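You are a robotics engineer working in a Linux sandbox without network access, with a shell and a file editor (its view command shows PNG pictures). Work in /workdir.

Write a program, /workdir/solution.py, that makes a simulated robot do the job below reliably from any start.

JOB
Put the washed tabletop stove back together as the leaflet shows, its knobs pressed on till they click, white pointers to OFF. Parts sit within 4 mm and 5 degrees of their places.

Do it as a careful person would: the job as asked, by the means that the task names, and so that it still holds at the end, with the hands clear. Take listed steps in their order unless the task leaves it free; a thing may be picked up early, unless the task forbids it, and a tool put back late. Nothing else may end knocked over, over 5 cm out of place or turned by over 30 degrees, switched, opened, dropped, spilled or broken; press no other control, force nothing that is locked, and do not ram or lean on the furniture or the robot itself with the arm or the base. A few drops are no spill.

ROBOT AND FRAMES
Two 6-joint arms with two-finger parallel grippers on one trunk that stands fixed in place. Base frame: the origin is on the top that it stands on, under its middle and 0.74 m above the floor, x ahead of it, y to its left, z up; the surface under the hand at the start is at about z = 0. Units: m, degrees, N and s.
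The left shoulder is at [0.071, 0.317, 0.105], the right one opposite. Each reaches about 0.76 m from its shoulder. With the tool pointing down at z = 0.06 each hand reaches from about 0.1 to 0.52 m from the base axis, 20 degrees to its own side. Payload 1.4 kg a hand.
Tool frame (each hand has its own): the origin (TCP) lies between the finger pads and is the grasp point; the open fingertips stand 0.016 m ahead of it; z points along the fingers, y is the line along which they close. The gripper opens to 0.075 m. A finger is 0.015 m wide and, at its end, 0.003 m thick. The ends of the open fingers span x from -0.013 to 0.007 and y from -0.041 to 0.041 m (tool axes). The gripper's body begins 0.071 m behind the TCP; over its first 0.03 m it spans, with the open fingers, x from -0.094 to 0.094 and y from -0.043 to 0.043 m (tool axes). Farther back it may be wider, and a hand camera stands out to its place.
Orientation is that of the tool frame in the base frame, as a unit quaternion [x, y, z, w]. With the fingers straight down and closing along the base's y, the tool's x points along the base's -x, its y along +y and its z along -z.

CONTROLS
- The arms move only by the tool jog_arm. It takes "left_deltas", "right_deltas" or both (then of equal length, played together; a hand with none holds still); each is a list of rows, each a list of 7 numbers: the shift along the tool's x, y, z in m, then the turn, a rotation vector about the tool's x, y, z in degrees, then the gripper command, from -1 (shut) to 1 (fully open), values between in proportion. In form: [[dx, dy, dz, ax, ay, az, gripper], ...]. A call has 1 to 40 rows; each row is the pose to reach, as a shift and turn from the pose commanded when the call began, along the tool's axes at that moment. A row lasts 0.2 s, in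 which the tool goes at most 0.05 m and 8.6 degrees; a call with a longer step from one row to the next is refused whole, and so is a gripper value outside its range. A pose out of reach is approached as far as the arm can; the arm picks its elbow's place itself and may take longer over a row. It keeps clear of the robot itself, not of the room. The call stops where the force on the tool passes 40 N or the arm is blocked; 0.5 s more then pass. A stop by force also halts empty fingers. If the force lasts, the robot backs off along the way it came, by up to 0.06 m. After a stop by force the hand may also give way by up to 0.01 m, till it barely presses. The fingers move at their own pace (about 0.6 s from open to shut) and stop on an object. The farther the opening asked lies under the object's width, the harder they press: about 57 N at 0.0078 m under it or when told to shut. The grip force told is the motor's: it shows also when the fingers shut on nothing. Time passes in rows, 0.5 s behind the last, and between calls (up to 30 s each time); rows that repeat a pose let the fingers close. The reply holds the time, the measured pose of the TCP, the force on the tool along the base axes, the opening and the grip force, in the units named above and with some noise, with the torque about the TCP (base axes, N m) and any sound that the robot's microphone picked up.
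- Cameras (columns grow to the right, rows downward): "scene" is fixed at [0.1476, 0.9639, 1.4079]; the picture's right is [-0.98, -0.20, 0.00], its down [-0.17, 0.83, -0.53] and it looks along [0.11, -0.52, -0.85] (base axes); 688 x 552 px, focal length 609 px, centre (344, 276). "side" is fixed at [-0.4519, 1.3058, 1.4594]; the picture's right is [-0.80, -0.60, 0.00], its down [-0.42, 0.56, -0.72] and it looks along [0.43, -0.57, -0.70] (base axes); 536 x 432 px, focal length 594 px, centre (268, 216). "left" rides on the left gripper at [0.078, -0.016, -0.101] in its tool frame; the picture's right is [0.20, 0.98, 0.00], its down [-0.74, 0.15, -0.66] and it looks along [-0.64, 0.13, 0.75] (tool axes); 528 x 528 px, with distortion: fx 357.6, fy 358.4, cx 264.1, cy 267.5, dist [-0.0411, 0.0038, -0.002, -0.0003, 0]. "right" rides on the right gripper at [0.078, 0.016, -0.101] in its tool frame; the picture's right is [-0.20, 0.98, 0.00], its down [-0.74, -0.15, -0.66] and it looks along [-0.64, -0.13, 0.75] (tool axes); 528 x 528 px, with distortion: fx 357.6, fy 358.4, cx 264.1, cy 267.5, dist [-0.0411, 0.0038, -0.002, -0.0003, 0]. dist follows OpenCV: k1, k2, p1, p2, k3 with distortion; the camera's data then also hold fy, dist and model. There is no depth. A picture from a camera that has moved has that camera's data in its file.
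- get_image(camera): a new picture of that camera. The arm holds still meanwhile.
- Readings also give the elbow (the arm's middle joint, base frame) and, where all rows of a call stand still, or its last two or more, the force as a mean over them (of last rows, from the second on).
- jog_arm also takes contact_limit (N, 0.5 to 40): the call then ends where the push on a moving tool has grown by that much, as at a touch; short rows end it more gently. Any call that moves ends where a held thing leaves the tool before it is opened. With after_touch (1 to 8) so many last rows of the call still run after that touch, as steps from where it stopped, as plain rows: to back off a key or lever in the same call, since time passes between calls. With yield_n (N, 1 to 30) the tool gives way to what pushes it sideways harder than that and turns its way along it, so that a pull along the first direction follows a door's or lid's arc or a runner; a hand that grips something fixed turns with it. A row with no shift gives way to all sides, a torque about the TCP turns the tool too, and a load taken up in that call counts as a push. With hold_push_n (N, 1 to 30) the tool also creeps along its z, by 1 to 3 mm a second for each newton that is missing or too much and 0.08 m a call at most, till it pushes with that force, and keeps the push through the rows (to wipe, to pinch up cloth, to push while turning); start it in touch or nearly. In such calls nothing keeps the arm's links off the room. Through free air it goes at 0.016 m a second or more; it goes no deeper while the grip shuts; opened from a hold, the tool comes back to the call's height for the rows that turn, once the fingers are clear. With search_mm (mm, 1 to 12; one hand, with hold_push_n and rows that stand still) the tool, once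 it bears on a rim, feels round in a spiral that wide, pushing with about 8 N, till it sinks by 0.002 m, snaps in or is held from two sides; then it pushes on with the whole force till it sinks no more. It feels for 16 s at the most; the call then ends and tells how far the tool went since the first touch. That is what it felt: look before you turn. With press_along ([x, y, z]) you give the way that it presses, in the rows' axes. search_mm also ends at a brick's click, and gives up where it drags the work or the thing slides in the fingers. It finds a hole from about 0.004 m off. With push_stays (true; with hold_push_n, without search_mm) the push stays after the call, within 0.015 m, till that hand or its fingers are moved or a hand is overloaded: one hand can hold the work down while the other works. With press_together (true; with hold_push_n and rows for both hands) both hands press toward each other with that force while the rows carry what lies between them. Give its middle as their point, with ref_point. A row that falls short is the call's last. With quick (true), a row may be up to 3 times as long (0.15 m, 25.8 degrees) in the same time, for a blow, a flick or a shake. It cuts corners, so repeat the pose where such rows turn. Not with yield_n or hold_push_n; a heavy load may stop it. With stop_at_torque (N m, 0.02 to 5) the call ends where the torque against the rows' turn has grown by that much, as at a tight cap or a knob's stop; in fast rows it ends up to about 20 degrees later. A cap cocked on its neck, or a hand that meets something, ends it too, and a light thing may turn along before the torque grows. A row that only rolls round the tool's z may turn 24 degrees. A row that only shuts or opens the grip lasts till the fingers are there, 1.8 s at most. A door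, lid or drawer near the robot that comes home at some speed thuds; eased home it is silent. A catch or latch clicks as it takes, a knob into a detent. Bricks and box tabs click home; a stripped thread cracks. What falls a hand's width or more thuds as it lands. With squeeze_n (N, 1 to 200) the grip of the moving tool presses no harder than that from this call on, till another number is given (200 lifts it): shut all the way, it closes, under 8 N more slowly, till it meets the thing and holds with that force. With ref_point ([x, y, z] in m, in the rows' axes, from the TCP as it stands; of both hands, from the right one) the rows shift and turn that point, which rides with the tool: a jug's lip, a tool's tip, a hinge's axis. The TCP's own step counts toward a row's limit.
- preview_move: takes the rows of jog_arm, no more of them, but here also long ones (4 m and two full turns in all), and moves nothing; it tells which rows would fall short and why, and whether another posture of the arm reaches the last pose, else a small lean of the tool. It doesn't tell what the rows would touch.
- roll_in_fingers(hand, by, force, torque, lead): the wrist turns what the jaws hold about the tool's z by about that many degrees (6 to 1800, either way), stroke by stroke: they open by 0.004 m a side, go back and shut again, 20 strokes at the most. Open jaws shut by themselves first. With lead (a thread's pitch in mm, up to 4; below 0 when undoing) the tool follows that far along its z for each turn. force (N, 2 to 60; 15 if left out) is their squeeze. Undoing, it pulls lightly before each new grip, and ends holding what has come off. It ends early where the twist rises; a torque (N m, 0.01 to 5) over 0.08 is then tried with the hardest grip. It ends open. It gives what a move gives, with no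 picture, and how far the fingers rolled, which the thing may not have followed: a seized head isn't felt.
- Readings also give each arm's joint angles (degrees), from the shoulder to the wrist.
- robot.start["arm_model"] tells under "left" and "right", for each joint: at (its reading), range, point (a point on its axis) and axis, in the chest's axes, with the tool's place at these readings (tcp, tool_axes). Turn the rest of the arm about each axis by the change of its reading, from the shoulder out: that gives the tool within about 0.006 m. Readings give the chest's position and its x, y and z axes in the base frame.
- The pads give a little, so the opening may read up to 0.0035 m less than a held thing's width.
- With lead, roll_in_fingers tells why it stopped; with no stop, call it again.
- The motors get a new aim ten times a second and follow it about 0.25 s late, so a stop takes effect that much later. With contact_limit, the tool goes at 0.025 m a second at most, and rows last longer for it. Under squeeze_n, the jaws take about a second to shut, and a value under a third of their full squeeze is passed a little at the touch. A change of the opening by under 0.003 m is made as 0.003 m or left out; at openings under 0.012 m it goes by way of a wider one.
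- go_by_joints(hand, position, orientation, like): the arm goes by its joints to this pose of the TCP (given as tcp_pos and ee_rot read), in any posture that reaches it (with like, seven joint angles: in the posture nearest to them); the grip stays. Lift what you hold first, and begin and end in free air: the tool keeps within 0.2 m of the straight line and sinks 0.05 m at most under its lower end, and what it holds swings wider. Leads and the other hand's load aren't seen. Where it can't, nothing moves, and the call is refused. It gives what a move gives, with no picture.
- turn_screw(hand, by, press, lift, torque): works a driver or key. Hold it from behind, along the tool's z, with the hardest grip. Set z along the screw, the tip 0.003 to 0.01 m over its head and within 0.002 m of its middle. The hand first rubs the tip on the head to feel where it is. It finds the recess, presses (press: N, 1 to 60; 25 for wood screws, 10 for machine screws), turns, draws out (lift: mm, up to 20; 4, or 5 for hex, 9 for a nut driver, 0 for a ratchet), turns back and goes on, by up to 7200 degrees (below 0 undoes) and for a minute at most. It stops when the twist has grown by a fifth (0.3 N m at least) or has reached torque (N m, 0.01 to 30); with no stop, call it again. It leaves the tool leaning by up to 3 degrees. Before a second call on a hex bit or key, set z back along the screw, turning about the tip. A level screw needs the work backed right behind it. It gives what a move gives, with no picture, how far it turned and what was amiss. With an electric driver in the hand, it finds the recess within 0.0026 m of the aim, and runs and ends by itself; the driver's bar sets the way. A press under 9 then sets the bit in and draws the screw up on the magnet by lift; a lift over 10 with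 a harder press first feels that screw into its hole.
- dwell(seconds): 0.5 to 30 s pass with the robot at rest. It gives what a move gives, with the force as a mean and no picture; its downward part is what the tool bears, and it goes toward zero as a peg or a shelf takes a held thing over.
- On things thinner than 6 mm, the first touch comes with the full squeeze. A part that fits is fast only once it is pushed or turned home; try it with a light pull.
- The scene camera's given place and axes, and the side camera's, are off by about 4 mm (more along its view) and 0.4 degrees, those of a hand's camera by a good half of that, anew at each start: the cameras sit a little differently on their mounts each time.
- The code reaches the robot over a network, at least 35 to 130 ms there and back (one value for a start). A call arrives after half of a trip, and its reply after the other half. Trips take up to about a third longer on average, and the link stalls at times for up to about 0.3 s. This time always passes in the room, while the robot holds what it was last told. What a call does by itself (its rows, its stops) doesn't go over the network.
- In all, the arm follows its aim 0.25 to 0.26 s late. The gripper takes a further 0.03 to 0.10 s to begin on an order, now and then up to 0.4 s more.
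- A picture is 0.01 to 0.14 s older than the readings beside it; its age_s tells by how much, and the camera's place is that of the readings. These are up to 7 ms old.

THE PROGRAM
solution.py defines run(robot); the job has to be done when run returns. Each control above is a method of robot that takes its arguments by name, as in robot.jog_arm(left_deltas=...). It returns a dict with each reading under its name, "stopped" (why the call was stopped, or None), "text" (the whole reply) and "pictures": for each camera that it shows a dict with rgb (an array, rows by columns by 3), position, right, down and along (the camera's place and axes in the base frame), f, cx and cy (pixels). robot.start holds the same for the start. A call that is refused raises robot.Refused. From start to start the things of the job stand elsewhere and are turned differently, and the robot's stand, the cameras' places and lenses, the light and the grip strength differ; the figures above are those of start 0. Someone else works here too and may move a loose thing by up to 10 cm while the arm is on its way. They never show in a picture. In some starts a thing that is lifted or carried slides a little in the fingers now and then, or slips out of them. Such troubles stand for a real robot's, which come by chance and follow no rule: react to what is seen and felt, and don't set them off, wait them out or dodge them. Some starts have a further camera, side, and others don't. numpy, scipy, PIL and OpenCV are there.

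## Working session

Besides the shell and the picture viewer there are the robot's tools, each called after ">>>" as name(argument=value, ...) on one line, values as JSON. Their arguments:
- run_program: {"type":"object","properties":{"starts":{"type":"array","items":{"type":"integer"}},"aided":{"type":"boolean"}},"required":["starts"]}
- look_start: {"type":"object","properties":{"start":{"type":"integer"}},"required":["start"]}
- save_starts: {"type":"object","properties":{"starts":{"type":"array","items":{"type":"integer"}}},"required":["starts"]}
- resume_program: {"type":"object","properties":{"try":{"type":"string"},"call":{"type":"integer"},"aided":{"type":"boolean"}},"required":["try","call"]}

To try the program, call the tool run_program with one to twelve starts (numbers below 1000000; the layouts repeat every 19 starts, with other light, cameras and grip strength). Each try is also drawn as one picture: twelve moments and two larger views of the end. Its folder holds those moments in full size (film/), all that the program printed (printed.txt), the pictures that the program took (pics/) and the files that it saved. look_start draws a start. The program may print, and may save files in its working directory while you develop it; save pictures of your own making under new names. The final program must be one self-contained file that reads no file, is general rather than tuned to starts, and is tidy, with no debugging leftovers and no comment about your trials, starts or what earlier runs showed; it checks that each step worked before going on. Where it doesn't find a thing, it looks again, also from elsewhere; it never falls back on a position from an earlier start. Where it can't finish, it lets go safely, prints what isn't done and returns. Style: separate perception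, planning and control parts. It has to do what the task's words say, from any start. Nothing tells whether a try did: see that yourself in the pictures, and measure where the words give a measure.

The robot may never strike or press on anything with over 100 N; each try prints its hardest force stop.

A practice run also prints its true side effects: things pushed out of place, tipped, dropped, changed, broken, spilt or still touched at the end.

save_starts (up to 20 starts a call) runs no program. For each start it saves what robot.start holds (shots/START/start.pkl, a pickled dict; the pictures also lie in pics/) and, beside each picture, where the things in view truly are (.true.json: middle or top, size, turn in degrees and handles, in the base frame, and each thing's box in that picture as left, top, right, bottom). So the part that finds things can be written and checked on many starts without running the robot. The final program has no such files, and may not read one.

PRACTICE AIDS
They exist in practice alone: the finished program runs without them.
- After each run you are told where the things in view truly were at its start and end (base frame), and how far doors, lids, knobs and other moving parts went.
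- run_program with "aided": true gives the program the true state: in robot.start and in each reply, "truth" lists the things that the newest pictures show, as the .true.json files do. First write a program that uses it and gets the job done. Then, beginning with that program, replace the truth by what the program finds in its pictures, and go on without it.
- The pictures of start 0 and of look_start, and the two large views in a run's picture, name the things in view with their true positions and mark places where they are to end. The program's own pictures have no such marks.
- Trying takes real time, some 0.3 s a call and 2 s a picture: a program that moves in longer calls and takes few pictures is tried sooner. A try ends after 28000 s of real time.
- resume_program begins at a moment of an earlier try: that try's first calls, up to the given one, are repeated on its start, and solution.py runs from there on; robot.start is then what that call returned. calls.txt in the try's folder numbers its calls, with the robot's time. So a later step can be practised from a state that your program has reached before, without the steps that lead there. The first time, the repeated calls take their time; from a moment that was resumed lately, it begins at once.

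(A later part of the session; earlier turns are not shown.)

```bash
cd /workdir; cat src/d_parts.py
```

```text
# ----------------------------------------------------------------------
# The loose parts
# ----------------------------------------------------------------------
# How a family looks from above: its hues, and the radii in mm that it fills and leaves free.
LOOKS = {"bowl": (("cool", "light"), [(25, 48)], [(0, 16), (59, 67)]),
         "ring": (("brass",), [(0, 22)], [(36, 44)]),
         "cover": (("cool", "dark"), [(0, 17)], [(35, 43)]),
         "support": (("cool", "dark"), [(54, 61)], [(41, 48), (68, 75)]),
         "knob": (("red",), [(0, 14)], [(26, 34)]),
         "guard": (("cool", "dark"), [], [])}
# Shiny side walls mirror the wood, so of these parts only the top keeps its hue.
TOPS = {kind: Shape([(0, kind.radius / MM, top - 0.5, top)])
        for kind, top in [(BOWL, 14)] + [(cover, 13.1) for cover in COVERS]}
TOPS[GUARD] = Shape(boxes=[(0, -4, 4, -200, 200, 67, 75)])
GAPS = {KNOB: Shape(boxes=[POINTER]), BOWL: Shape([(0, 21.3, 2.5, 3)])}
MOST_OBLIQUE = {"bowl": 76, "ring": 85, "cover": 62, "support": 72, "knob": 80}
FAMILIES = ("bowl", "ring", "cover", "support", "knob")
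STRIPE = np.array([[x, 0, 25.2] for x in (3, 5.5, 8, 10.5, 13)]) * MM
PRONGS = np.vstack([[[r, 0, z] for r, z in ((38, 40), (44, 40), (50, 40), (56, 40), (60, 40), (60, 30), (60, 22))]
                    @ rot_z(yaw * DEG).T for yaw in (45, 135, 225, 315)]) * MM


def hues(view):
    """Maps of how brass, red, cool (unlike wood), dark and light each pixel is."""
    if view.hues is None:
        logs = np.log(cv2.GaussianBlur(view.rgb, (0, 0), 0.8) + 6)
        u, v = logs[..., 0] - logs[..., 1], logs[..., 1] - logs[..., 2]
        view.hues = {"brass": np.clip((v - 0.6 * u - 0.17) / 0.16, 0, 1),
                     "red": np.clip((u - 0.7 * v - 0.27) / 0.3, 0, 1),
                     "cool": np.clip(0.5 - u - v, 0, 0.8) * 2, "dark": -logs.mean(2) * 0.7}
        view.hues["light"] = -view.hues["dark"]
        red = view.hues["red"]
        holes = cv2.morphologyEx(red, cv2.MORPH_CLOSE, np.ones((13, 13))) - red
        view.hues["stripe"] = cv2.GaussianBlur(holes * np.exp(logs[..., 1]) / 100, (0, 0), 2.5)
    return view.hues


def hue_at(view, hue, points):
    return view.lens.lookup(hues(view)[hue], view.project(points))


def seeds(view, family, level, covers):
    """Places on a level where the picture has a patch of the family's hue and size."""
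    cell = 0.003
    names, filled, free = LOOKS[family]
    x, y = np.meshgrid(*(np.arange(-0.48, 0.48, cell) + middle for middle in view.eye[:2]), indexing="ij")
    points = np.stack([x, y, 0 * x + level + 0.009], -1)
    valid = view.shows(points, 1) & (-unit(points - view.eye)[..., 2] > np.cos(68 * DEG))
    pixels, valid = view.project(points), valid.astype(np.float32)
    radius = np.hypot(*np.mgrid[-25:26, -25:26]) * cell / MM
    kernels = [sum((a <= radius) & (radius <= b) for a, b in zones).astype(np.float32) for zones in (filled, free)]
    shares = [cv2.filter2D(valid, -1, kernel / kernel.sum()) for kernel in kernels]
    score = 0
    for name in names:
        patch = view.sample(hues(view)[name], pixels) * valid
        inside, outside = (cv2.filter2D(patch, -1, kernel / kernel.sum()) / np.maximum(share, 0.1)
                           for kernel, share in zip(kernels, shares))
        score = np.maximum(score, (inside - outside) * (shares[0] > 0.55) * (shares[1] > 0.35))
    peaks = (score > 0.25) & (score == cv2.dilate(score, np.ones((11, 11))))
    places = points[peaks][np.argsort(-score[peaks])]
    return places[view.unhidden(places, covers)][:10] - 0.009 * UP


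def edge_step(view, kind, frame):
    return max(0.002, min(kind.radius / 16, 0.0035), norm(frame[:3, 3] - view.eye) / 110)


def match_outline(view, kind, frame, width, covers):
    """Measurement rows for the places near a part's outline where its hue ends."""
    step = edge_step(view, kind, frame)
    points, outwards = visible_edges(view, TOPS.get(kind, kind.shape), frame, 1.3 * step, covers, True)
    if kind in GAPS:
        inner, away = visible_edges(view, GAPS[kind], frame, 0.6 * step, covers, True)
        points, outwards = np.vstack([points, inner]), np.vstack([outwards, -away])
    if not len(points):
        return np.zeros((0, 8))
    drop = 0
    for name in LOOKS[kind.family][0]:
        values, steps = profiles(view, points, outwards, np.ceil(2 * width) + 3, hues(view)[name])
        drop = drop + np.maximum(values[:, :-4] - values[:, 4:], 0)
    offsets, heights = best_peak(drop + 1e-4, steps[2:-2], width)
    return np.c_[points, view.slopes(points, outwards), offsets, np.clip((heights - 0.04) / 0.12, 0, 1)]


def match_part(view, kind, frame, width, covers):
    return match_edges(view, *visible_edges(view, kind.shape, frame, edge_step(view, kind, frame), covers), width)


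def fit(match, view, kind, frame, spread, widths, covers=(), start=None):
    """A part's pose that fits the picture, within a spread of the given pose."""
    return adjust(lambda trial, width: match(view, kind, trial, width, covers),
                  frame, frame @ shift(z=kind.height / 2), spread, widths, start)[0]


def agreement(match, view, kind, frame, covers=(), slack=0.9):
    """The share of a part's edges that the picture confirms."""
    found = match(view, kind, frame, slack, covers)
    return (found[:, 7] * np.exp(-0.5 * (found[:, 6] / slack) ** 2)).sum() / (len(found) + 3)


def share_in_view(view, kind, frame, covers=()):
    points = apply(frame, outline(kind))
    return (view.shows(points) & view.unhidden(points, covers)).mean()


def has_hue(view, kind, frame):
    points = apply(frame, kind.face)
    points = points[view.shows(points, 1)]
    if not len(points):
        return False
    brass, red, cool = (hue_at(view, name, points).mean() for name in ("brass", "red", "cool"))
    if kind.family in ("ring", "knob"):
        return (brass if kind.family == "ring" else red) > 0.6
    around = hue_at(view, "cool", apply(frame, kind.face * [1.8, 1.8, 1])).mean()
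    return brass < 0.3 and red < 0.3 and cool > max(0.45, around - 0.25 if kind.family == "cover" else 0)


def best_turn(view, kind, frame):
    """The pose turned about its axis to where a support's prongs or a knob's stripe are seen."""
    if not kind.turns:
        return frame
    trials = frame @ pose(rot_z(np.linspace(0, 2 * np.pi / kind.turns, 36, False)))
    if kind is KNOB:
        return trials[hue_at(view, "stripe", apply(trials, STRIPE)).sum(1).argmax()]
    points = apply(trials, PRONGS)
    likeness = hue_at(view, "dark", points) - hues(view)["dark"].min() + hue_at(view, "cool", points)
    seen = view.shows(points, 0)
    return trials[np.where(seen, likeness, np.median(likeness)).sum(1).argmax()]


def upright(frame, level):
    return pose(rot_z(yaw_of(frame)), (frame[0, 3], frame[1, 3], level))


def slide_to(view, kind, frame, level):
    """The pose moved along the line of sight until its underside is on a level."""
    ray = apply(frame, UP * kind.height / 2) - view.eye
    return shift(*(ray * (level - frame[2, 3]) / ray[2])) @ frame


def rated(view, kind, frame, covers):
    """A part at a pose, with how well edges, outline and hue bear it out."""
    edges = agreement(match_part, view, kind, frame, covers)
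    border = agreement(match_outline, view, kind, frame, covers, 1.5)
    return Thing(kind, frame, np.sqrt(edges * border) * has_hue(view, kind, frame), norm(frame[:3, 3] - view.eye))


def fit_lying(view, kind, frame, covers):
    """A part that lies flat near the given pose."""
    spread = [0.01, 0.01, 0.005, DEG / 2, DEG / 2, 0.3]
    trial = fit(match_outline, view, kind, best_turn(view, kind, frame), spread, (7, 4), covers)
    trial = best_turn(view, kind, shift(z=frame[2, 3] - trial[2, 3]) @ trial)
    rough = fit(match_outline, view, kind, trial, spread, (4, 2), covers)
    if agreement(match_outline, view, kind, rough, covers, 2.5) < 0.35:
        return Thing(kind, rough)
    starts = [rough] + [slide_to(view, kind, rough, frame[2, 3] + dz) for dz in (0.003, -0.007)
                        if kind in (KNOB, BOWL) and abs(rough[2, 3] - frame[2, 3] - dz) > 0.003]
    fits = [fit(match_part, view, kind, start, spread, (2, 1.2, 1, 1), covers) for start in starts]
    return max((rated(view, kind, trial, covers) for trial in fits), key=lambda thing: thing.score)


def fit_leaning(view, kind, frame, covers):
    """A part that lies tilted over an edge, near the given pose."""
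    lean = min(0.45, 0.01 / kind.radius)
    spread = [0.008, 0.008, 0.004, lean / 2, lean / 2, 0.3]
    middle = shift(z=kind.height / 2)
    trials = []
    for heading in np.arange(0, 360, 60 if kind is KNOB else 120) * DEG:
        trial = frame @ middle @ pose(rot_z(heading) @ rot_y(lean) @ rot_z(-heading)) @ inv(middle)
        for widths in ((5, 3), (3, 2)):
            trial = fit(match_outline, view, kind, best_turn(view, kind, trial), spread, widths, covers)
        trials.append(rated(view, kind, fit(match_part, view, kind, trial, spread, (2.5, 1.5, 1), covers), covers))
    return max(trials, key=lambda thing: thing.score)


def identify(view, family, place, covers):
    """The part of a family that best explains the picture at a place, or None."""
    kinds = [kind for kind in KINDS if kind.family == family]
    flat = [fit_lying(view, kind, shift(*place), covers) for kind in kinds]
    best = max(flat, key=lambda thing: thing.score - 3 * abs(thing.frame[2, 3] - place[2]))
    if 0.15 < best.score < 0.78 and family != "cover":
        for thing in sorted(flat, key=lambda thing: -thing.score)[:2]:
            tilted = fit_leaning(view, thing.kind, upright(slide_to(view, thing.kind, thing.frame, place[2]), place[2]), covers)
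            if tilted.score > best.score + 0.04 and 5 * DEG < tilt_of(tilted.frame) < min(0.75, 0.016 / thing.kind.radius):
                best = tilted
    facing = unit(view.eye - best.middle) @ best.frame[:3, 2] > np.cos(MOST_OBLIQUE[family] * DEG)
    plausible = facing and abs(best.frame[2, 3] - place[2]) < 0.006 + 0.05 * norm(view.eye - place)
    return best if plausible and best.score > 0.6 and share_in_view(view, best.kind, best.frame, covers) > 0.65 else None


def track(view, kind, frame, spread, covers, doubt):
    """A part near an expected pose, up to doubt pixels away; its score is the share of edges found."""
    widths = [width for width in (12, 8, 5, 3) if width <= doubt] + [2, 1.2, 1, 1]
    starts = [frame, fit(match_outline, view, kind, frame, spread, widths[:-2], covers)]
    fits = [fit(match_part, view, kind, frame, spread, tail, covers, start)
            for start, tail in zip(starts, (widths, widths[-4:]))]
    scores = [agreement(match_part, view, kind, trial, covers, 1.1) for trial in fits]
    return Thing(kind, fits[np.argmax(scores)], max(scores), norm(frame[:3, 3] - view.eye))


def overlap(a, b):
    if GUARD in (a.kind, b.kind):
        return a.kind is b.kind
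    return norm(a.middle - b.middle) < 0.8 * (a.kind.radius + b.kind.radius)


def find_parts(view, families, level, covers):
    """All parts of the families that a view shows at about a level."""
    fits = [identify(view, family, place, covers) for family in families
            for place in seeds(view, family, level, covers)]
    found = []
    for thing in sorted(filter(None, fits), key=lambda thing: -thing.score - 3 * thing.kind.radius):
        if not any(overlap(thing, other) for other in found):
            found.append(thing)
    return found


def find_guard(views, level):
    """Rough pose of the guard standing on a level: a long grey bar at the height of its trim."""
    cell = 0.002
    x, y = np.meshgrid(np.arange(0, 0.75, cell), np.arange(-0.9, 0.9, cell), indexing="ij")
    points = np.stack([x, y, 0 * x + level + GUARD.height - 0.002], -1)
    total, count = 0, 0
    for view in views:
        shown = (view.shows(points) & (norm(points - view.eye) < 0.5)).astype(np.float32)
        patch = view.sample(hues(view)["cool"] + 0.5 * hues(view)["dark"], view.project(points))
        ridge = np.clip(cv2.morphologyEx(patch, cv2.MORPH_TOPHAT, np.ones((9, 9))), 0, 0.4)
        total, count = total + ridge * shown, count + shown
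    evidence = total / (count + 0.3)
    u, v = np.mgrid[-110:111, -110:111] * cell
    best = 0.05, None
    for yaw in np.arange(0, 180, 1.5) * DEG:
        across, along = abs(u * np.cos(yaw) + v * np.sin(yaw)), abs(v * np.cos(yaw) - u * np.sin(yaw))
        bar = (across < 0.004) & (along < 0.2)
        beside = (across < 0.014) & (along < 0.215) & ((across > 0.007) | (along > 0.203))
        score = cv2.filter2D(evidence, -1, (bar / bar.sum() - beside / beside.sum()).astype(np.float32))
        index = np.unravel_index(score.argmax(), score.shape)
        if score[index] > best[0]:
            best = score[index], pose(rot_z(yaw), (x[index], y[index], level))
    return best[1]
```

```bash
cd /workdir; cat src/e_motion.py src/f_grasps.py src/g_control.py
```

```text
# ======================================================================
# Planning
# ======================================================================
@functools.lru_cache(None)
def hand_spheres(side, opening):
    """Centres in the tool frame and radii that cover fingers, housing and camera."""
    fingers = np.vstack([finger_points(opening, sign, 5) for sign in (1, -1)])
    housing = [[x, y, -0.088] for x in np.linspace(-0.08, -0.008, 4) for y in (-0.03, 0, 0.03)]
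    camera = [[x, y - 0.016 * side, z] for y in (-0.014, 0.014)
              for x, z in ((0.087, -0.09), (0.104, -0.111), (0.067, -0.108), (0.04, -0.115))]
    radii = np.r_[np.clip(-0.12 * fingers[:, 2], 0, None), [0.02] * len(housing), [0.005] * len(camera)]
    return np.vstack([fingers, housing, camera]), radii


def link_spheres(side, q):
    """Centres and radii that cover the arm from the elbow to the back of the hand."""
    tool, points, axes = chain(side, q)
    elbow, pitch, swivel = (points[..., k, :] for k in (2, 3, 4))
    links = [(elbow, pitch, 6), (swivel - 0.07 * axes[..., 4, :], swivel, 2),
             (swivel, tool[..., :3, 3] + tool[..., :3, :3] @ [-0.044, 0, -0.11], 2)]
    centres = [a + (b - a) * k / n for a, b, n in links for k in range(n + 1)]
    return np.stack(centres, -2), np.full(len(centres), 0.042)


def segment_distance(points, a, b):
    along, offset = (b - a)[:, None], points - a[:, None]
    share = np.clip((offset * along).sum(-1) / (along * along).sum(-1), 0, 1)
    return norm(offset - share[..., None] * along)


class Space:
    """The room that one arm has: floor, fixed and loose bodies, the other arm and its own links."""

    def __init__(self, model, bodies, other_arm, floor):
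        self.model, self.bodies, self.other_arm, self.floor = model, bodies, other_arm, floor

    def gaps(self, points, radii, far=0.04):
        """Distance of each sphere from the nearest body, up to far."""
        gaps = np.full(points.shape[:-1], far) + radii
        low, high = points.min((0, 1)) - 0.09, points.max((0, 1)) + 0.09
        for shape, frame in self.bodies:
            if norm(frame[:3, 3] - np.clip(frame[:3, 3], low, high)) < shape.reach:
                near = ((points - frame[:3, 3]) ** 2).sum(-1) < (shape.reach + far + radii) ** 2
                gaps[near] = np.minimum(gaps[near], shape.distance(apply(inv(frame), points[near])))
        return gaps - radii

    def distances(self, q, opening, load=None):
        """For each posture, how near arm, hand and load (points in the tool frame) come to
        any body, and the height of their lowest point."""
        q = np.atleast_2d(q)
        points, radii = hand_spheres(self.model.side, round(opening, 3))
        if load is not None:
            points, radii = np.vstack([points, load]), np.r_[radii, np.zeros(len(load))]
        points = apply(self.model.tool(q), points)
        joints = chain(self.model.side, q)[1]
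        own = (segment_distance(points, joints[:, 1], joints[:, 2]) - radii).min(1) - 0.04
        if load is not None:
            own = np.minimum(own, segment_distance(points[:, -len(load):], joints[:, 2], joints[:, 3]).min(1) - 0.04)
        links, link_radii = link_spheres(self.model.side, q)
        coarse = np.concatenate([points[:, ::12], links], 1)
        apart = norm(coarse[:, :, None] - self.other_arm).min((1, 2)) - 0.1
        points, radii = np.concatenate([points, links], 1), np.r_[radii, link_radii]
        return np.minimum.reduce([self.gaps(points, radii).min(1), apart, own]), (points[..., 2] - radii).min(1)

    def clearance(self, q, opening, load=None):
        gap, lowest = self.distances(q, opening, load)
        return np.minimum(gap, lowest - self.floor)

    def route(self, start, goal, opening, load=None):
        """Postures from start to goal that keep clear of everything, and how much they fall short of it."""
        ramp = 0.25 * np.linspace(0, 1, 33)
        ends = self.distances([start, goal], opening, load)
        wanted = [np.minimum(most, np.minimum(first + ramp, last + ramp[::-1]))
                  for most, (first, last) in zip((0.025, self.floor + 0.025), ends)]
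        best = np.inf, None
        for path in detours(self.model.side, start, goal):
            if joint_room(path).min() < min(0, joint_room(path[[0, -1]]).min()) - DEG:
                continue
            gap, lowest = self.distances(path, opening, load)
            short = max((wanted[0] - gap).max(), 0.3 * (wanted[1] - lowest).max()) + 10 * max(-gap[1:-1].min(), 0)
            if short < best[0] - 0.001:
                best = short, path
            if short < 0.003:
                break
        return best[1], best[0]


def detours(side, start, goal):
    """Paths between two postures: straight in the joints, then arched, then bent at random."""
    even = np.linspace(0, 1, 33)[:, None]
    share = even - 0.7 * np.sin(2 * np.pi * even) / (2 * np.pi)
    plateau = np.sin(np.pi / 2 * np.clip(np.minimum(share, 1 - share) / 0.3, 0, 1))

    def bent(arch, dwell, bulge=0.0):
        across = np.clip((share - dwell) / (1 - 2 * dwell), 0, 1)
        path = start + (goal - start) * across + bulge * np.sin(np.pi * across)
        rise = arch * DEG * plateau[:, 0]
        path[:, 1] -= rise
        path[:, 3] += np.clip(JOINT_HIGH[3] - 2 * DEG - path[:, 3], -90, rise)
        return path

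    for arch, dwell in ((0, 0), (6, 0), (6, 0.2), (12, 0), (12, 0.2), (20, 0), (20, 0.25), (32, 0.25), (45, 0.3)):
        yield bent(arch, dwell)
    dice = np.random.default_rng(0)
    for _ in range(150):
        turret, fold, swivel, roll = dice.normal(0, [15, 20, 10, 25]) * DEG
        yield bent(dice.uniform(4, 30), dice.uniform(0.1, 0.3), np.array([turret, -fold, fold, 0, swivel, roll]))


def parking(space):
    """A folded posture, turned as far away from the other arm as there is room for."""
    q = np.array([[heading * space.model.side, -22, 104, 80, 0, 0] for heading in range(75, 0, -10)]) * DEG
    return q[np.argmax(np.minimum(space.clearance(q, FULL_OPENING), 0.04))]


def viewpoints(model, target, distances):
    """Postures from which the hand's camera has the target in the free part of its picture."""
    heading = np.arctan2(*(target - arm_base(model.side))[1::-1])
    yaw, lean, distance = (grid.ravel() for grid in np.meshgrid(
        heading + np.arange(-90, 91, 18) * DEG, np.arange(-30, 51, 8) * DEG, distances))
    rot = tool_rotation(yaw, lean)
    ray = rot @ model.mount[:3, :3] @ unit(np.array([0, -0.42, 1]))
    q = model.joints(pose(rot, target - ray * distance[:, None] - rot @ model.mount[:3, 3]))
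    return q[joint_room(q) > 3 * DEG]


def overviews(model):
    """Postures that hold the camera high over the arm's whole working area."""
    heading, reach, height, lean, turn = (grid.ravel() for grid in np.meshgrid(
        np.arange(-100, 101, 12.5) * DEG, [0.16, 0.24, 0.32, 0.4, 0.48], [0.13, 0.19, 0.25],
        np.arange(-20, 41, 10) * DEG, np.array([-70, 0, 70]) * DEG))
    place = np.c_[reach * np.cos(heading), reach * np.sin(heading), height] + arm_base(model.side) * [1, 1, 0]
    q = model.joints(pose(tool_rotation(heading + turn, lean), place))
    return q[joint_room(q) > 3 * DEG]


def coverage(model, lens, q, points, margin, farthest):
    """For each posture, which points its picture would show well enough."""
    camera = model.tool(q) @ model.mount
    rays = points - camera[:, None, :3, 3]
    steep = -unit(rays)[..., 2] > np.cos(60 * DEG)
    return lens.shows(apply(inv(camera), points), margin) & steep & (norm(rays) < farthest)


def first_clear(space, q, costs, opening, least=0.02):
    """The cheapest of the postures that keeps its distance from everything, or None."""
    order = np.argsort(costs)[:np.isfinite(costs).sum()]
    for k in range(0, len(order), 20):
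        batch = order[k:k + 20]
        clear = space.clearance(q[batch], opening) > least
        if clear.any():
            return q[batch[clear.argmax()]]
    return None


REGRIP_COST = 1.5


def pinch(place, heading, lean, tip, band):
    """The tool's pose with its lowest point at the height tip, and its pads round place within a band of heights."""
    rot = tool_rotation(heading * DEG, lean * DEG)
    pad = np.array([[x, 0, z] for z in np.linspace(0.016, -0.02, 37) for x in np.arange(
        FINGER_FRONT, np.interp(-z, -FINGER[:, 0], FINGER[:, 1]), -MM)]) @ rot.T
    lift = tip * MM - pad[:, 2].min()
    touching = pad[(band[0] * MM <= pad[:, 2] + lift) & (pad[:, 2] + lift <= band[1] * MM)]
    return pose(rot, np.r_[np.array(place) * MM - touching[:, :2].mean(0), lift])


@functools.lru_cache(None)
def grips(kind):
    """The ways to hold a part: tool poses in its frame, widths between the pads, and costs."""
    across, prong = 2 * kind.radius / MM, 51 * np.sqrt(0.5)
    holds = {  # place, heading, height of the fingertips, band of heights that is gripped, width, cost
        "bowl": [((0, y), 0, 5.5, (5.5, 14), 2, 0) for y in (-51, 51)],
        "ring": [((0, 0), 0, tip, (tip, 17), across, cost) for tip, cost in ((4.5, 0), (8, 0.7))],
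        "cover": [((0, 0), 0, 4.5, (6, 13.1), across, 0)],
        "support": [((prong, prong), heading, 28, (34, 44.5), 5.2, 0) for heading in (45, 225)],
        "guard": [((0, y), 90, 58, (67, 75), 8, abs(y) / 30) for y in (-60, -30, 0, 30)],
        "knob": [((0, 0), heading, 12, (12, 25), 10.8, 0) for heading in (0, 180)]
                + [((0, 0), heading, 3, (3, 8.9), across, 2) for heading in range(0, 360, 20)],
    }[kind.family]
    rows = [(pinch(place, heading, lean, tip, band), width * MM, cost)
            for place, heading, tip, band, width, cost in holds for lean in (-24, -12, 0, 8, 16, 24, 30, 35, 40, 45)]
    return tuple(np.array(column) for column in zip(*rows))


def alike(kind, frame):
    """All poses in which a part is as good as in the given one."""
    return frame @ pose(rot_z(np.linspace(0, 2 * np.pi, kind.turns or 36, False)))


def open_for(width):
    return min(width + 0.022, FULL_OPENING)


def hover_height(kind):
    return max(kind.lead, 0.014) + 0.026


def tool_costs(space, tools, opening, hover, floor):
    """How awkward each tool pose is to come down to from a height; inf if it can't be done."""
    q = space.model.joints(shift(z=hover) @ tools), space.model.joints(tools)
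    room = np.minimum(joint_room(q[0]), joint_room(q[1]))
    usable = room > 3 * DEG
    costs = np.full(len(tools), np.inf)
    if usable.any():
        high, low = q[0][usable], q[1][usable]
        gap, lowest = space.distances(np.vstack([low, (low + high) / 2, high]), opening)
        gap, lowest = gap.reshape(3, -1).min(0), lowest[:len(low)]
        lean = np.arccos(np.clip(-tools[usable, 2, 2], -1, 1))
        cost = ((lean / (28 * DEG)) ** 2 + np.clip(1.5 - room[usable] / (7 * DEG), 0, None) ** 2
                + np.clip(1.5 - low[:, 2] / (30 * DEG), 0, None) * 2 + np.clip(2 - gap / 0.006, 0, None) ** 2
                + (low[:, 4] / (45 * DEG)) ** 2 + (low[:, 5] / (150 * DEG)) ** 2)
        costs[usable] = np.where((gap > 0.002) & (lowest > floor + 0.001), cost, np.inf)
    return costs


def grip_costs(space, kind, frame):
    """For each of a part's grips, the cost of using it at a pose, and the tool's pose for it."""
    holds, widths, _ = grips(kind)
    tools = alike(kind, frame)[:, None] @ holds
    floor = max(apply(frame, outline(kind))[:, 2].min(), frame[2, 3] - 0.002)
    costs = np.empty(tools.shape[:2])
    for width in np.unique(widths):
        some = tools[:, widths == width]
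        costs[:, widths == width] = tool_costs(space, some.reshape(-1, 4, 4), open_for(width),
                                               hover_height(kind), floor).reshape(some.shape[:2])
    return costs.min(0), tools[costs.argmin(0), np.arange(len(holds))]


@dataclasses.dataclass
class Transfer:
    """One arm takes a part with a grip and sets it down: on a seat, or where it can be gripped anew."""
    cost: float
    arm: str
    tool: np.ndarray
    width: float
    target: np.ndarray
    final: bool


def plan_transfer(spaces, thing, seat, stops, arms=tuple(SIDE)):
    """The first leg of the easiest way to bring a part to a seat, with one stop if that helps."""
    kind = thing.kind
    _, widths, own = grips(kind)
    picks = {name: grip_costs(spaces[name], kind, thing.frame) for name in arms}
    finals = {name: 1.5 * grip_costs(space, kind, seat)[0] for name, space in spaces.items()}

    def leg(name, places, target, extra, final):
        costs = picks[name][0] + own + places
        k = costs.argmin()
        return Transfer(costs[k] + extra, name, picks[name][1][k], widths[k], target, final)

    best = min((leg(name, finals[name], seat, 0, True) for name in arms), key=lambda plan: plan.cost)
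    least = min((costs + own).min() for costs, _ in picks.values()) + min(costs.min() for costs in finals.values())
    for stop in stops if best.cost > least + REGRIP_COST else ():
        there = {name: grip_costs(space, kind, stop)[0] for name, space in spaces.items()}
        onward = REGRIP_COST + min((there[name] + own + finals[name]).min() for name in spaces)
        best = min([best] + [leg(name, 0.6 * there[name], stop, onward, False) for name in arms],
                   key=lambda plan: plan.cost)
    return best if np.isfinite(best.cost) else None


def descent(start, gate, end):
    """Heights for the rows of a straight way down, and the number of the row at the gate."""
    gate = min(gate, start - 0.012)
    above = np.linspace(start, gate, 8)
    return np.r_[above, np.linspace(gate, end, int((gate - end) / 0.003) + 2)[1:]], len(above) - 1


def centred(hold, planned):
    """A part's pose in the tool frame once the pads have lined it up as planned along their closing axis."""
    return pose(planned[:3, :3], (hold[0, 3], planned[1, 3], hold[2, 3]))


def settled(seen, before):
    """A newly seen pose, level if it is nearly so, and not spun about the axis of a round part."""
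    frame = seen.frame
    if tilt_of(frame) < 3 * DEG and seen.kind is not GUARD:
        middle = shift(z=seen.kind.height / 2)
        frame = pose(rot_z(yaw_of(frame)), (frame @ middle)[:3, 3]) @ inv(middle)
    return frame if seen.kind.turns else frame @ pose(rot_z(yaw_of(inv(frame) @ before)))


# ======================================================================
# Control
# ======================================================================
class Setback(Exception):
    """A step didn't work; the caller may look again and repeat it."""


def read_pose(reply, name):
    return pose(Rotation.from_quat(reply[name + "_ee_rot"]).as_matrix(), reply[name + "_tcp_pos"])


def posture_of(reply, name):
    side = SIDE[name]
    j = np.array(reply[name + "_joint angles"]) * DEG
    rough = np.array([-side * j[0], j[1], j[3], j[4], -side * (j[5] - np.pi / 2), -side * j[6]])
    fine = inverse(side, read_pose(reply, name))
    return fine if abs(fine - rough).max() < 0.4 * DEG else rough


class Arm:
    """One arm's readings and commands, in the joint angles that its motors read."""
    LAG = np.array([0.25, 0.55, 0.5, 0.55, 0.4, 0.35]) * DEG     # how far friction keeps a joint behind
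    RUN_IN = 1.2 * DEG                                            # how far it must go to lag that steadily

    def __init__(self, robot, name):
        self.robot, self.name, self.side = robot, name, SIDE[name]
        self.read(robot.start)
        self.aim = forward(self.side, self.q)
        self.aim_known = False
        self.opening = FULL_OPENING
        self.bias = np.zeros(6)

    def read(self, reply):
        self.reply = reply
        self.q = posture_of(reply, self.name)
        self.width = reply[self.name + "_gripper_width"]

    def play(self, poses, **options):
        """Send poses as rows of one call; returns why it was cut short, or None."""
        steps = to_vector(inv(self.aim) @ np.asarray(poses)) * ([1] * 3 + [1 / DEG] * 3)
        rows = np.c_[steps, np.full(len(steps), 2 * self.opening / FULL_OPENING - 1)]
        self.read(self.robot.jog_arm(**{self.name + "_deltas": rows.tolist()}, **options))
        self.aim = poses[-1]
        trouble = self.reply["stopped"] or ("out of reach" if "out of reach" in self.reply["text"] else None)
        if trouble or "hold_push_n" in options:
            self.aim, self.aim_known = forward(self.side, self.q), False
        return trouble

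    def run(self, postures, **options):
        """Go through postures, a row each, with rows added where a step would be too long."""
        poses = [self.aim]
        for target in forward(self.side, np.clip(postures, JOINT_LOW - DEG, JOINT_HIGH + DEG)):
            origin, step = poses[-1], to_vector(inv(poses[-1]) @ target)
            count = int(max(norm(step[:3]) / 0.046, norm(step[3:]) / (8 * DEG))) + 1
            poses += [origin @ from_vector(step * (k + 1) / count) for k in range(count)]
        for k in range(1, len(poses), 40):
            stopped = self.play(poses[k:k + 40], **options)
            if stopped:
                return stopped
        return None

    def travel(self, path, speed=1.0):
        """Follow a path of postures, starting and ending gently."""
        places = forward(self.side, path)
        steps = to_vector(inv(places[:-1]) @ places[1:])
        length = np.r_[0, np.cumsum(np.maximum.reduce([
            norm(steps[:, :3]) / 0.04, norm(steps[:, 3:]) / (7 * DEG),
            abs(np.diff(path, axis=0)).max(1) / (8 * DEG)]) + 1e-6)]
        count = int(length[-1] / speed) + 4
        pace = np.minimum(np.minimum(np.arange(1, count + 1), np.arange(count, 0, -1)), 4)
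        marks = np.cumsum(pace) / pace.sum() * length[-1]
        rows = np.stack([np.interp(marks, length, column) for column in path.T], 1)
        self.must(self.run(np.vstack([rows, rows[-1:]])))

    def rehearse(self, path, gate, tolerance):
        """Rows that follow a path exactly from its row number gate on, in spite of friction and sag.

        The arm runs up to the gate until it arrives within the tolerance, and ends at the first row.
        """
        way = np.where(path[-1] >= path[gate], 1, -1)
        fade = np.clip(1 - np.arange(len(path)) / (gate - 1), 0, 1)[:, None]
        lacking = np.maximum(self.RUN_IN - (path[gate - 1] - path[0]) * way, 0)
        rows = path + way * (self.LAG - lacking * fade)
        rows = np.vstack([rows[0] - 2 * way * self.LAG, rows])
        self.bias = np.zeros(6)
        for attempt in range(4):
            self.must(self.run(np.vstack([rows[:1], rows[:gate + 2], rows[gate + 1]]) + self.bias))
            miss = to_vector(inv(forward(self.side, path[gate])) @ forward(self.side, self.q))
            back = rows[gate::-2] + self.bias
            self.bias += (path[gate] - self.q) * (1 if attempt == 0 else 0.7)
            self.must(self.run(np.vstack([back, rows[0] + self.bias])))
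            if norm(miss[:3]) + 0.03 * norm(miss[3:]) < tolerance:
                break
        return rows + self.bias

    def follow(self, path):
        """Go along a short path, each joint led by its lag."""
        self.must(self.run(np.vstack([path, path[-1]]) + self.bias + np.sign(path[-1] - self.q) * self.LAG))

    def must(self, trouble):
        if trouble:
            raise Setback("the %s arm was held up: %s" % (self.name, trouble))

    def grip(self, opening):
        self.opening = float(np.clip(opening, 0, FULL_OPENING))
        self.play([self.aim] * 4)

    def rezero(self):
        """In free air, make the commanded pose known again after a stop or a push."""
        here = forward(self.side, self.q)
        try:
            self.read(self.robot.go_by_joints(
                hand=self.name, position=here[:3, 3].tolist(),
                orientation=Rotation.from_matrix(here[:3, :3]).as_quat().tolist(),
                like=list(self.reply[self.name + "_joint angles"])))
        except self.robot.Refused:
            return
        self.aim, self.aim_known = here, True
```

```bash
cd /workdir; cat src/h_task.py src/i_job.py
```

```text
# ======================================================================
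# Task
# ======================================================================
class Workshop:
    """The robot together with what it knows of the table: moving about, and looking."""

    def __init__(self, robot):
        self.robot = robot
        self.arms = {name: Arm(robot, name) for name in SIDE}
        self.samples = robot.start["pictures"]
        mounts = {name: inv(read_pose(robot.start, name)) @ camera_pose(self.samples[name]) for name in SIDE}
        self.calibration = Calibration(mounts, guess_stove(self.fixed_view(self.samples["scene"])))
        self.things = []
        self.floor = 0.095
        self.parked = set()
        self.unseen = {}

    @property
    def stove(self):
        return self.calibration.stove

    @staticmethod
    def fixed_view(picture):
        return View(picture, Lens(picture), camera_pose(picture))

    def model(self, arm):
        return self.calibration.arms[arm.name]

    def tool(self, arm):
        return self.model(arm).tool(arm.q)

    def other(self, arm):
        return self.arms["left" if arm.name == "right" else "right"]

    def lens(self, arm):
        return Lens(self.samples[arm.name], self.model(arm).mount, arm.width)

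    def bodies(self, without=None):
        return fixtures(self.stove) + self.covers(without)

    def covers(self, without=None):
        return [(thing.kind.shape, thing.frame) for thing in self.things if thing is not without]

    def space(self, arm, without=None, alone=False):
        side, q = -arm.side, self.other(arm).q
        hand = apply(forward(side, q), hand_spheres(side, FULL_OPENING)[0][::12])
        other = [arm_base(side)] if alone else np.vstack([hand, link_spheres(side, q)[0], arm_base(side)])
        return Space(self.model(arm), self.bodies(without), np.array(other), self.floor)

    # ------------------------------------------------------------------ moving
    def park(self, arm):
        if arm.name not in self.parked:
            self.drive(arm, parking(self.space(arm)))
            self.parked.add(arm.name)

    def move(self, arm, goal, load=None, without=None):
        """Take an arm through free air to a posture, the other arm out of its way first."""
        self.park(self.other(arm))
        self.parked.discard(arm.name)
        self.drive(arm, goal, load, without)

    def drive(self, arm, goal, load=None, without=None):
        if not arm.aim_known:
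            arm.rezero()
        path, _ = self.space(arm, without).route(arm.q, goal, arm.width, load)
        if path is None:
            raise Setback("no way was found for the %s arm" % arm.name)
        arm.travel(path, 1.0 if load is None else 0.6)

    def line(self, arm, tool, heights):
        """Postures with the tool at these heights above a pose."""
        path = self.model(arm).joints(pose(pos=np.outer(heights, UP)) @ tool)
        if joint_room(path).min() < -DEG:
            raise Setback("a straight move is out of the %s arm's reach" % arm.name)
        return path

    # ------------------------------------------------------------------ looking
    def picture(self, arm, doubt=None, fewest=4):
        """A view from the hand's camera; with a doubt, it also sights the stove and calibrates."""
        picture = self.robot.get_image(camera=arm.name)["pictures"][arm.name]
        read_camera = camera_pose(picture)
        view = View(picture, self.lens(arm), self.model(arm).camera(arm.q, read_camera))
        if doubt:
            if arm.width > FULL_OPENING - 0.0005:
                self.calibration.add_fingertips(arm.name, view)
            seen, information, words = sight_stove(view, self.stove, doubt, self.covers())
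            if words >= fewest:
                stove_in_camera = inv(view.frame) @ seen
                self.calibration.add(arm.name, arm.q, read_camera, stove_in_camera, information)
                view.frame = self.stove @ inv(stove_in_camera)
        return view

    def calibrate(self, arm, count=8):
        """Look at the stove's lettering from postures as unlike each other as can be."""
        used = []
        for _ in range(2 * count):
            sightings = len(self.calibration.sightings[arm.name])
            if sightings >= count:
                break
            model, words = self.model(arm), apply(self.stove, [place for _, place in LETTERING])
            targets = apply(self.stove, [[STEM_X + 0.02, k * BURNER_PITCH / 2, 0] for k in range(-2, 3)])
            q = np.vstack([viewpoints(model, target, [0.2, 0.25, 0.3]) for target in targets])
            seen = coverage(model, self.lens(arm), q, words, 25, 0.4).sum(1)
            weights = [1, 1, 1, 1, 1, 0.4]
            novelty = np.min([norm((q - old) * weights) for old in used], 0) if used else 0.2 * seen
            posture = first_clear(self.space(arm, alone=True), q,
                                  np.where(seen >= 5, -novelty - 0.03 * seen, np.inf), arm.width)
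            if posture is None:
                break
            used.append(posture)
            self.move(arm, posture)
            self.picture(arm, 0.02 if sightings < 2 else 0.008 if sightings < 5 else 0.005, 5 if sightings < 2 else 4)
        return len(self.calibration.sightings[arm.name]) >= 3

    def table_points(self, arm):
        """Places beside the stove that the arm can reach."""
        x, y = (grid.ravel() for grid in np.meshgrid(np.arange(-0.27, 0.31, 0.03), np.arange(0.25, 0.68, 0.03)))
        points = np.c_[x + self.stove[0, 3], y * arm.side + self.stove[1, 3], 0 * x + BOARD_HEIGHT]
        reach = norm((points - arm_base(arm.side))[:, :2])
        return points[(reach > 0.07) & (reach < 0.69)]

    def sweep(self, arm, points, worth, most):
        """Views that between them show the points; each view lowers the worth of what it shows."""
        q = overviews(self.model(arm))
        shown = coverage(self.model(arm), self.lens(arm), q, points, 35, 0.45)
        for _ in range(most):
            gain = shown @ worth
            posture = first_clear(self.space(arm, alone=True), q, np.where(gain > 0, -gain, np.inf), arm.width)
            if posture is None:
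                return
            chosen = norm(q - posture).argmin()
            worth[shown[chosen]] *= 0.15
            shown[chosen] = False
            self.move(arm, posture)
            yield self.picture(arm)

    def take_stock(self, view, families=FAMILIES, level=0.007):
        """Bring the list of loose parts up to date with a view."""
        screens = [(CASING, self.stove)] + [(t.kind.shape, t.frame) for t in self.things
                                            if t.kind is GUARD or t.seat is not None]
        found = [thing for thing in find_parts(view, families, level, screens) if self.has_room(thing)]
        for old in list(self.things):
            loose = old.seat is None and old.kind.family in families and abs(old.frame[2, 3] - level) < 0.025
            if loose and not any(overlap(old, new) for new in found) and self.is_gone(view, old):
                self.things.remove(old)
        for new in found:
            rivals = [old for old in self.things if old.seat is None and overlap(old, new)]
            if all(merit(new) > merit(old) - 0.08 for old in rivals):
                self.things = [old for old in self.things if old not in rivals[1:]]
                if rivals:
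                    vars(rivals[0]).update(vars(new))
                else:
                    self.things.append(new)

    def has_room(self, thing):
        """Whether a part could really be there, clear of stove, leaflet, walls and robot."""
        return all(shape.distance(apply(inv(frame), [thing.middle]))[0] > 0.4 * min(thing.kind.radius, 0.02)
                   for shape, frame in fixtures(self.stove))

    def is_gone(self, view, thing):
        covers, ray = self.bodies(thing), thing.middle - view.eye
        if norm(ray) > 0.33 or -unit(ray)[2] < 0.6 or share_in_view(view, thing.kind, thing.frame, covers) < 0.85:
            return False
        again = track(view, thing.kind, thing.frame, [0.005] * 3 + [0.05] * 3, covers, 8)
        return again.score < 0.55 or not has_hue(view, thing.kind, again.frame)

    def lacking(self, kinds):
        return [kind for kind in kinds if sum(thing.kind is kind for thing in self.things) < len(kind.seats)]

    def survey(self, kinds, views_per_arm):
        """Look over the table on both sides until parts of all the kinds are known."""
        for arm in sorted(self.arms.values(), key=lambda arm: arm.name in self.parked):
            points, views = self.table_points(arm), []
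            worth = self.unseen.setdefault(arm.name, np.ones(len(points)))
            worth = self.unseen[arm.name] = np.resize(worth, len(points)) / worth.max()
            for view in self.sweep(arm, points, worth, views_per_arm):
                self.take_stock(view)
                views.append(view)
                if not self.lacking(kinds) or (worth > 0.1).mean() < 0.03:
                    break
            guard = find_guard(views, BOARD_HEIGHT) if self.lacking([GUARD]) else None
            if guard is not None:
                self.things.append(Thing(GUARD, guard))
            if not self.lacking(kinds):
                return

    def look_at(self, arm, target, avoid=()):
        """A close, steep view of a point, from elsewhere than the eyes to avoid."""
        model = self.model(arm)
        q = viewpoints(model, target, [0.18, 0.21, 0.24, 0.28, 0.33])
        eyes = (model.tool(q) @ model.mount)[:, :3, 3]
        costs = (4 * norm(target - eyes) + abs(np.arccos(unit(eyes - target)[:, 2]) - 0.45) + 0.2 * abs(q[:, 5])
                 + sum(np.clip(1 - norm(eyes - eye) / 0.1, 0, 1) for eye in avoid))
        posture = first_clear(self.space(arm, alone=True), q, costs, FULL_OPENING, 0.015)
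        if posture is None:
            raise Setback("the %s arm can't get a look at a place" % arm.name)
        if arm.opening < FULL_OPENING:
            arm.grip(FULL_OPENING)
        self.move(arm, posture)
        return self.picture(arm, 0.001 if target[2] > PLATE_HEIGHT and self.on_stove(target) else None)

    def on_stove(self, point):
        return (abs(apply(inv(self.stove), point))[:2] < [PLATE_DEPTH / 2 + 0.005, PLATE_WIDTH / 2 + 0.005]).all()


def merit(thing):
    return thing.score - max(thing.range - 0.25, 0) + 3 * thing.kind.radius


class Assembly:
    """Puts the parts on the stove, step by step as the leaflet shows."""

    def __init__(self, robot):
        self.shop = Workshop(robot)

    def prepare(self):
        shop = self.shop
        for arm in sorted(shop.arms.values(), key=lambda arm: abs(shop.tool(arm)[1, 3])):
            shop.park(arm)
        for arm in shop.arms.values():
            if not shop.calibrate(arm):
                raise Setback("the %s camera doesn't find the stove" % arm.name)
        shop.survey(KINDS, 8)
        shop.floor = 0.06

    # ------------------------------------------------------------------ deciding
    def open_seats(self, kinds):
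        taken = [(thing.kind, thing.seat) for thing in self.shop.things]
        return [(kind, k) for kind in kinds for k in range(len(kind.seats)) if (kind, k) not in taken]

    def loose(self, kind):
        return [thing for thing in self.shop.things if thing.kind is kind and thing.seat is None]

    def next_seat(self, kinds):
        """The open seat farthest from where the parts lie, so that the nearer ones stay free as stops."""
        supply = [thing.middle for kind in kinds for thing in self.loose(kind)] or [np.zeros(3)]
        return max(self.open_seats(kinds), key=lambda seat: norm(
            (self.shop.stove @ seat[0].seats[seat[1]])[:3, 3] - np.mean(supply, 0)))

    def stops(self, thing, seat):
        """Where a part may be set down on its way."""
        kind = thing.kind
        if kind.family in ("bowl", "support"):
            places = [kind.seats[k] for _, k in self.open_seats([kind]) if k != seat]
        else:
            places = [pose(rot_z(yaw * DEG), (-0.066, y * BURNER_PITCH, 0)) for y in (-0.5, 0.5)
                      for yaw in range(0, 360, 45 if kind is KNOB else 360) if kind is not GUARD]
        places = [self.shop.stove @ place for place in places]
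        return [place for place in places if not any(
            other.seat is None and overlap(other, Thing(kind, place)) for other in self.shop.things)]

    def plan(self, thing, seat, arms=tuple(SIDE)):
        spaces = {name: self.shop.space(arm, thing, alone=True) for name, arm in self.shop.arms.items()}
        return plan_transfer(spaces, thing, self.shop.stove @ thing.kind.seats[seat], self.stops(thing, seat), arms)

    # ------------------------------------------------------------------ one transfer
    def fill(self, kind, seat):
        """Move one part one leg of its way to a seat."""
        shop = self.shop
        if not self.loose(kind):
            shop.survey([kind], 6)
        plans = [(thing, self.plan(thing, seat)) for thing in self.loose(kind)]
        plans = [(thing, plan) for thing, plan in plans if plan]
        if not plans:
            raise Setback("no %s is within reach" % kind.name)
        thing, plan = min(plans, key=lambda pair: pair[1].cost)
        arm = shop.arms[plan.arm]
        self.inspect(arm, thing)
        if thing.kind is not kind:
            raise Setback("the part is a %s" % thing.kind.name)
        plan = self.line_up(arm, thing, seat)
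        hold = self.pick(arm, thing, plan)
        self.place(arm, thing, hold, plan)
        self.check(arm, thing, seat if plan.final else None)

    def inspect(self, arm, thing):
        """Have a close look at a part, and at what lies round it."""
        shop = self.shop
        if thing.kind is GUARD or shop.on_stove(thing.middle):
            return
        view = shop.look_at(arm, thing.middle)
        shop.take_stock(view)
        if thing not in shop.things:
            raise Setback("the %s isn't where it was" % thing.kind.name)

    def line_up(self, arm, thing, seat):
        """Hover over a part until a picture from there confirms the grip that is planned."""
        shop, kind = self.shop, thing.kind
        plan = self.plan(thing, seat, [arm.name])
        for _ in range(4):
            if plan is None:
                raise Setback("the %s can't be gripped" % kind.name)
            hover = shift(z=hover_height(kind)) @ plan.tool
            if arm.opening < FULL_OPENING:
                arm.grip(FULL_OPENING)
            shop.move(arm, shop.model(arm).joints(hover))
            view = shop.picture(arm)
            seen = track(view, kind, thing.frame, [0.005] * 3 + [0.04] * 3, shop.bodies(thing), 12)
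            if seen.score < 0.5:
                thing.score = 0
                raise Setback("the %s isn't under the hand" % kind.name)
            seen.frame = settled(seen, thing.frame)
            plan.tool = seen.frame @ inv(thing.frame) @ plan.tool
            moved = norm(seen.middle - thing.middle)
            thing.frame = seen.frame
            if moved < 0.008:
                return plan
            plan = self.plan(thing, seat, [arm.name])
        raise Setback("the %s doesn't hold still in the pictures" % kind.name)

    def pick(self, arm, thing, plan):
        """Grip a part and lift it; returns its pose in the tool frame."""
        shop, kind = self.shop, thing.kind
        tip = apply(inv(thing.frame) @ plan.tool, finger_points(plan.width, 1))[:, 2].min()
        heights, gate = descent(hover_height(kind), kind.height - tip + 0.005, 0)
        arm.grip(open_for(plan.width))
        rows = arm.rehearse(shop.line(arm, plan.tool, heights), gate, 0.0015)
        arm.must(arm.run(np.vstack([rows, rows[-1]])))
        arm.grip(0)
        tool = shop.tool(arm)
        if not -0.0045 < arm.width - plan.width < 0.003 or arm.width < 0.0003:
            self.let_go(arm, kind, plan.width)
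            raise Setback("the fingers missed the %s" % kind.name)
        hold = centred(inv(tool) @ thing.frame, inv(plan.tool) @ thing.frame)
        arm.follow(shop.line(arm, tool, np.linspace(0, hover_height(kind), 8)[1:]))
        return self.see_hold(arm, thing, hold, shop.picture(arm))

    def see_hold(self, arm, thing, hold, view):
        """A held part's pose in the tool frame as a view shows it."""
        tool = view.frame @ inv(self.shop.model(arm).mount)
        seen = track(view, thing.kind, tool @ hold, [0.002] * 3 + [0.04] * 3, [], 8)
        if seen.score < 0.4:
            raise Setback("the %s isn't in the hand" % thing.kind.name)
        thing.frame = seen.frame
        return inv(tool) @ seen.frame

    def place(self, arm, thing, hold, plan):
        """Carry a held part to its target, lower it until it rests, and let go."""
        shop, kind = self.shop, thing.kind
        lead = kind.lead if plan.final or kind.family in ("bowl", "support") else 0.002
        tools = alike(kind, plan.target) @ inv(hold)
        costs = tool_costs(shop.space(arm, thing, alone=True), tools, open_for(plan.width), hover_height(kind), 0)
        if not np.isfinite(costs.min()):
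            raise Setback("the %s can't be set down as it is held" % kind.name)
        target = alike(kind, plan.target)[costs.argmin()]
        hover = shift(z=hover_height(kind)) @ target @ inv(hold)
        shop.move(arm, shop.model(arm).joints(hover), apply(hold, outline(kind)), thing)
        hold = self.see_hold(arm, thing, hold, shop.picture(arm))
        tool = target @ inv(hold)
        heights, gate = descent(hover_height(kind), lead + 0.005, -0.003)
        rows = arm.rehearse(shop.line(arm, tool, heights), gate, 0.0007)
        arm.must(arm.run(np.vstack([rows, rows[-1]])))
        thing.frame = shop.tool(arm) @ hold
        print("   down", kind.name, (inv(target) @ thing.frame)[:3, 3].round(4) * 1e3)
        self.let_go(arm, kind, plan.width)
        thing.frame = target

    def let_go(self, arm, kind, width):
        tool = self.shop.tool(arm)
        arm.grip(open_for(width))
        arm.follow(self.shop.line(arm, tool, np.linspace(0, hover_height(kind), 8)[1:]))

    def check(self, arm, thing, seat):
        """See where a part has come to rest, and whether that is its seat."""
        shop, kind = self.shop, thing.kind
        arm.grip(FULL_OPENING)
        view = shop.look_at(arm, thing.middle)
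        seen = track(view, kind, thing.frame, [0.003] * 3 + [0.05] * 3, shop.bodies(thing), 8)
        off = to_vector(inv(thing.frame) @ seen.frame)
        print("   rests", round(seen.score, 2), (off[:3] * 1e3).round(1), (off[3:] / DEG).round(1))
        thing.frame, thing.seat = seen.frame, seat
```

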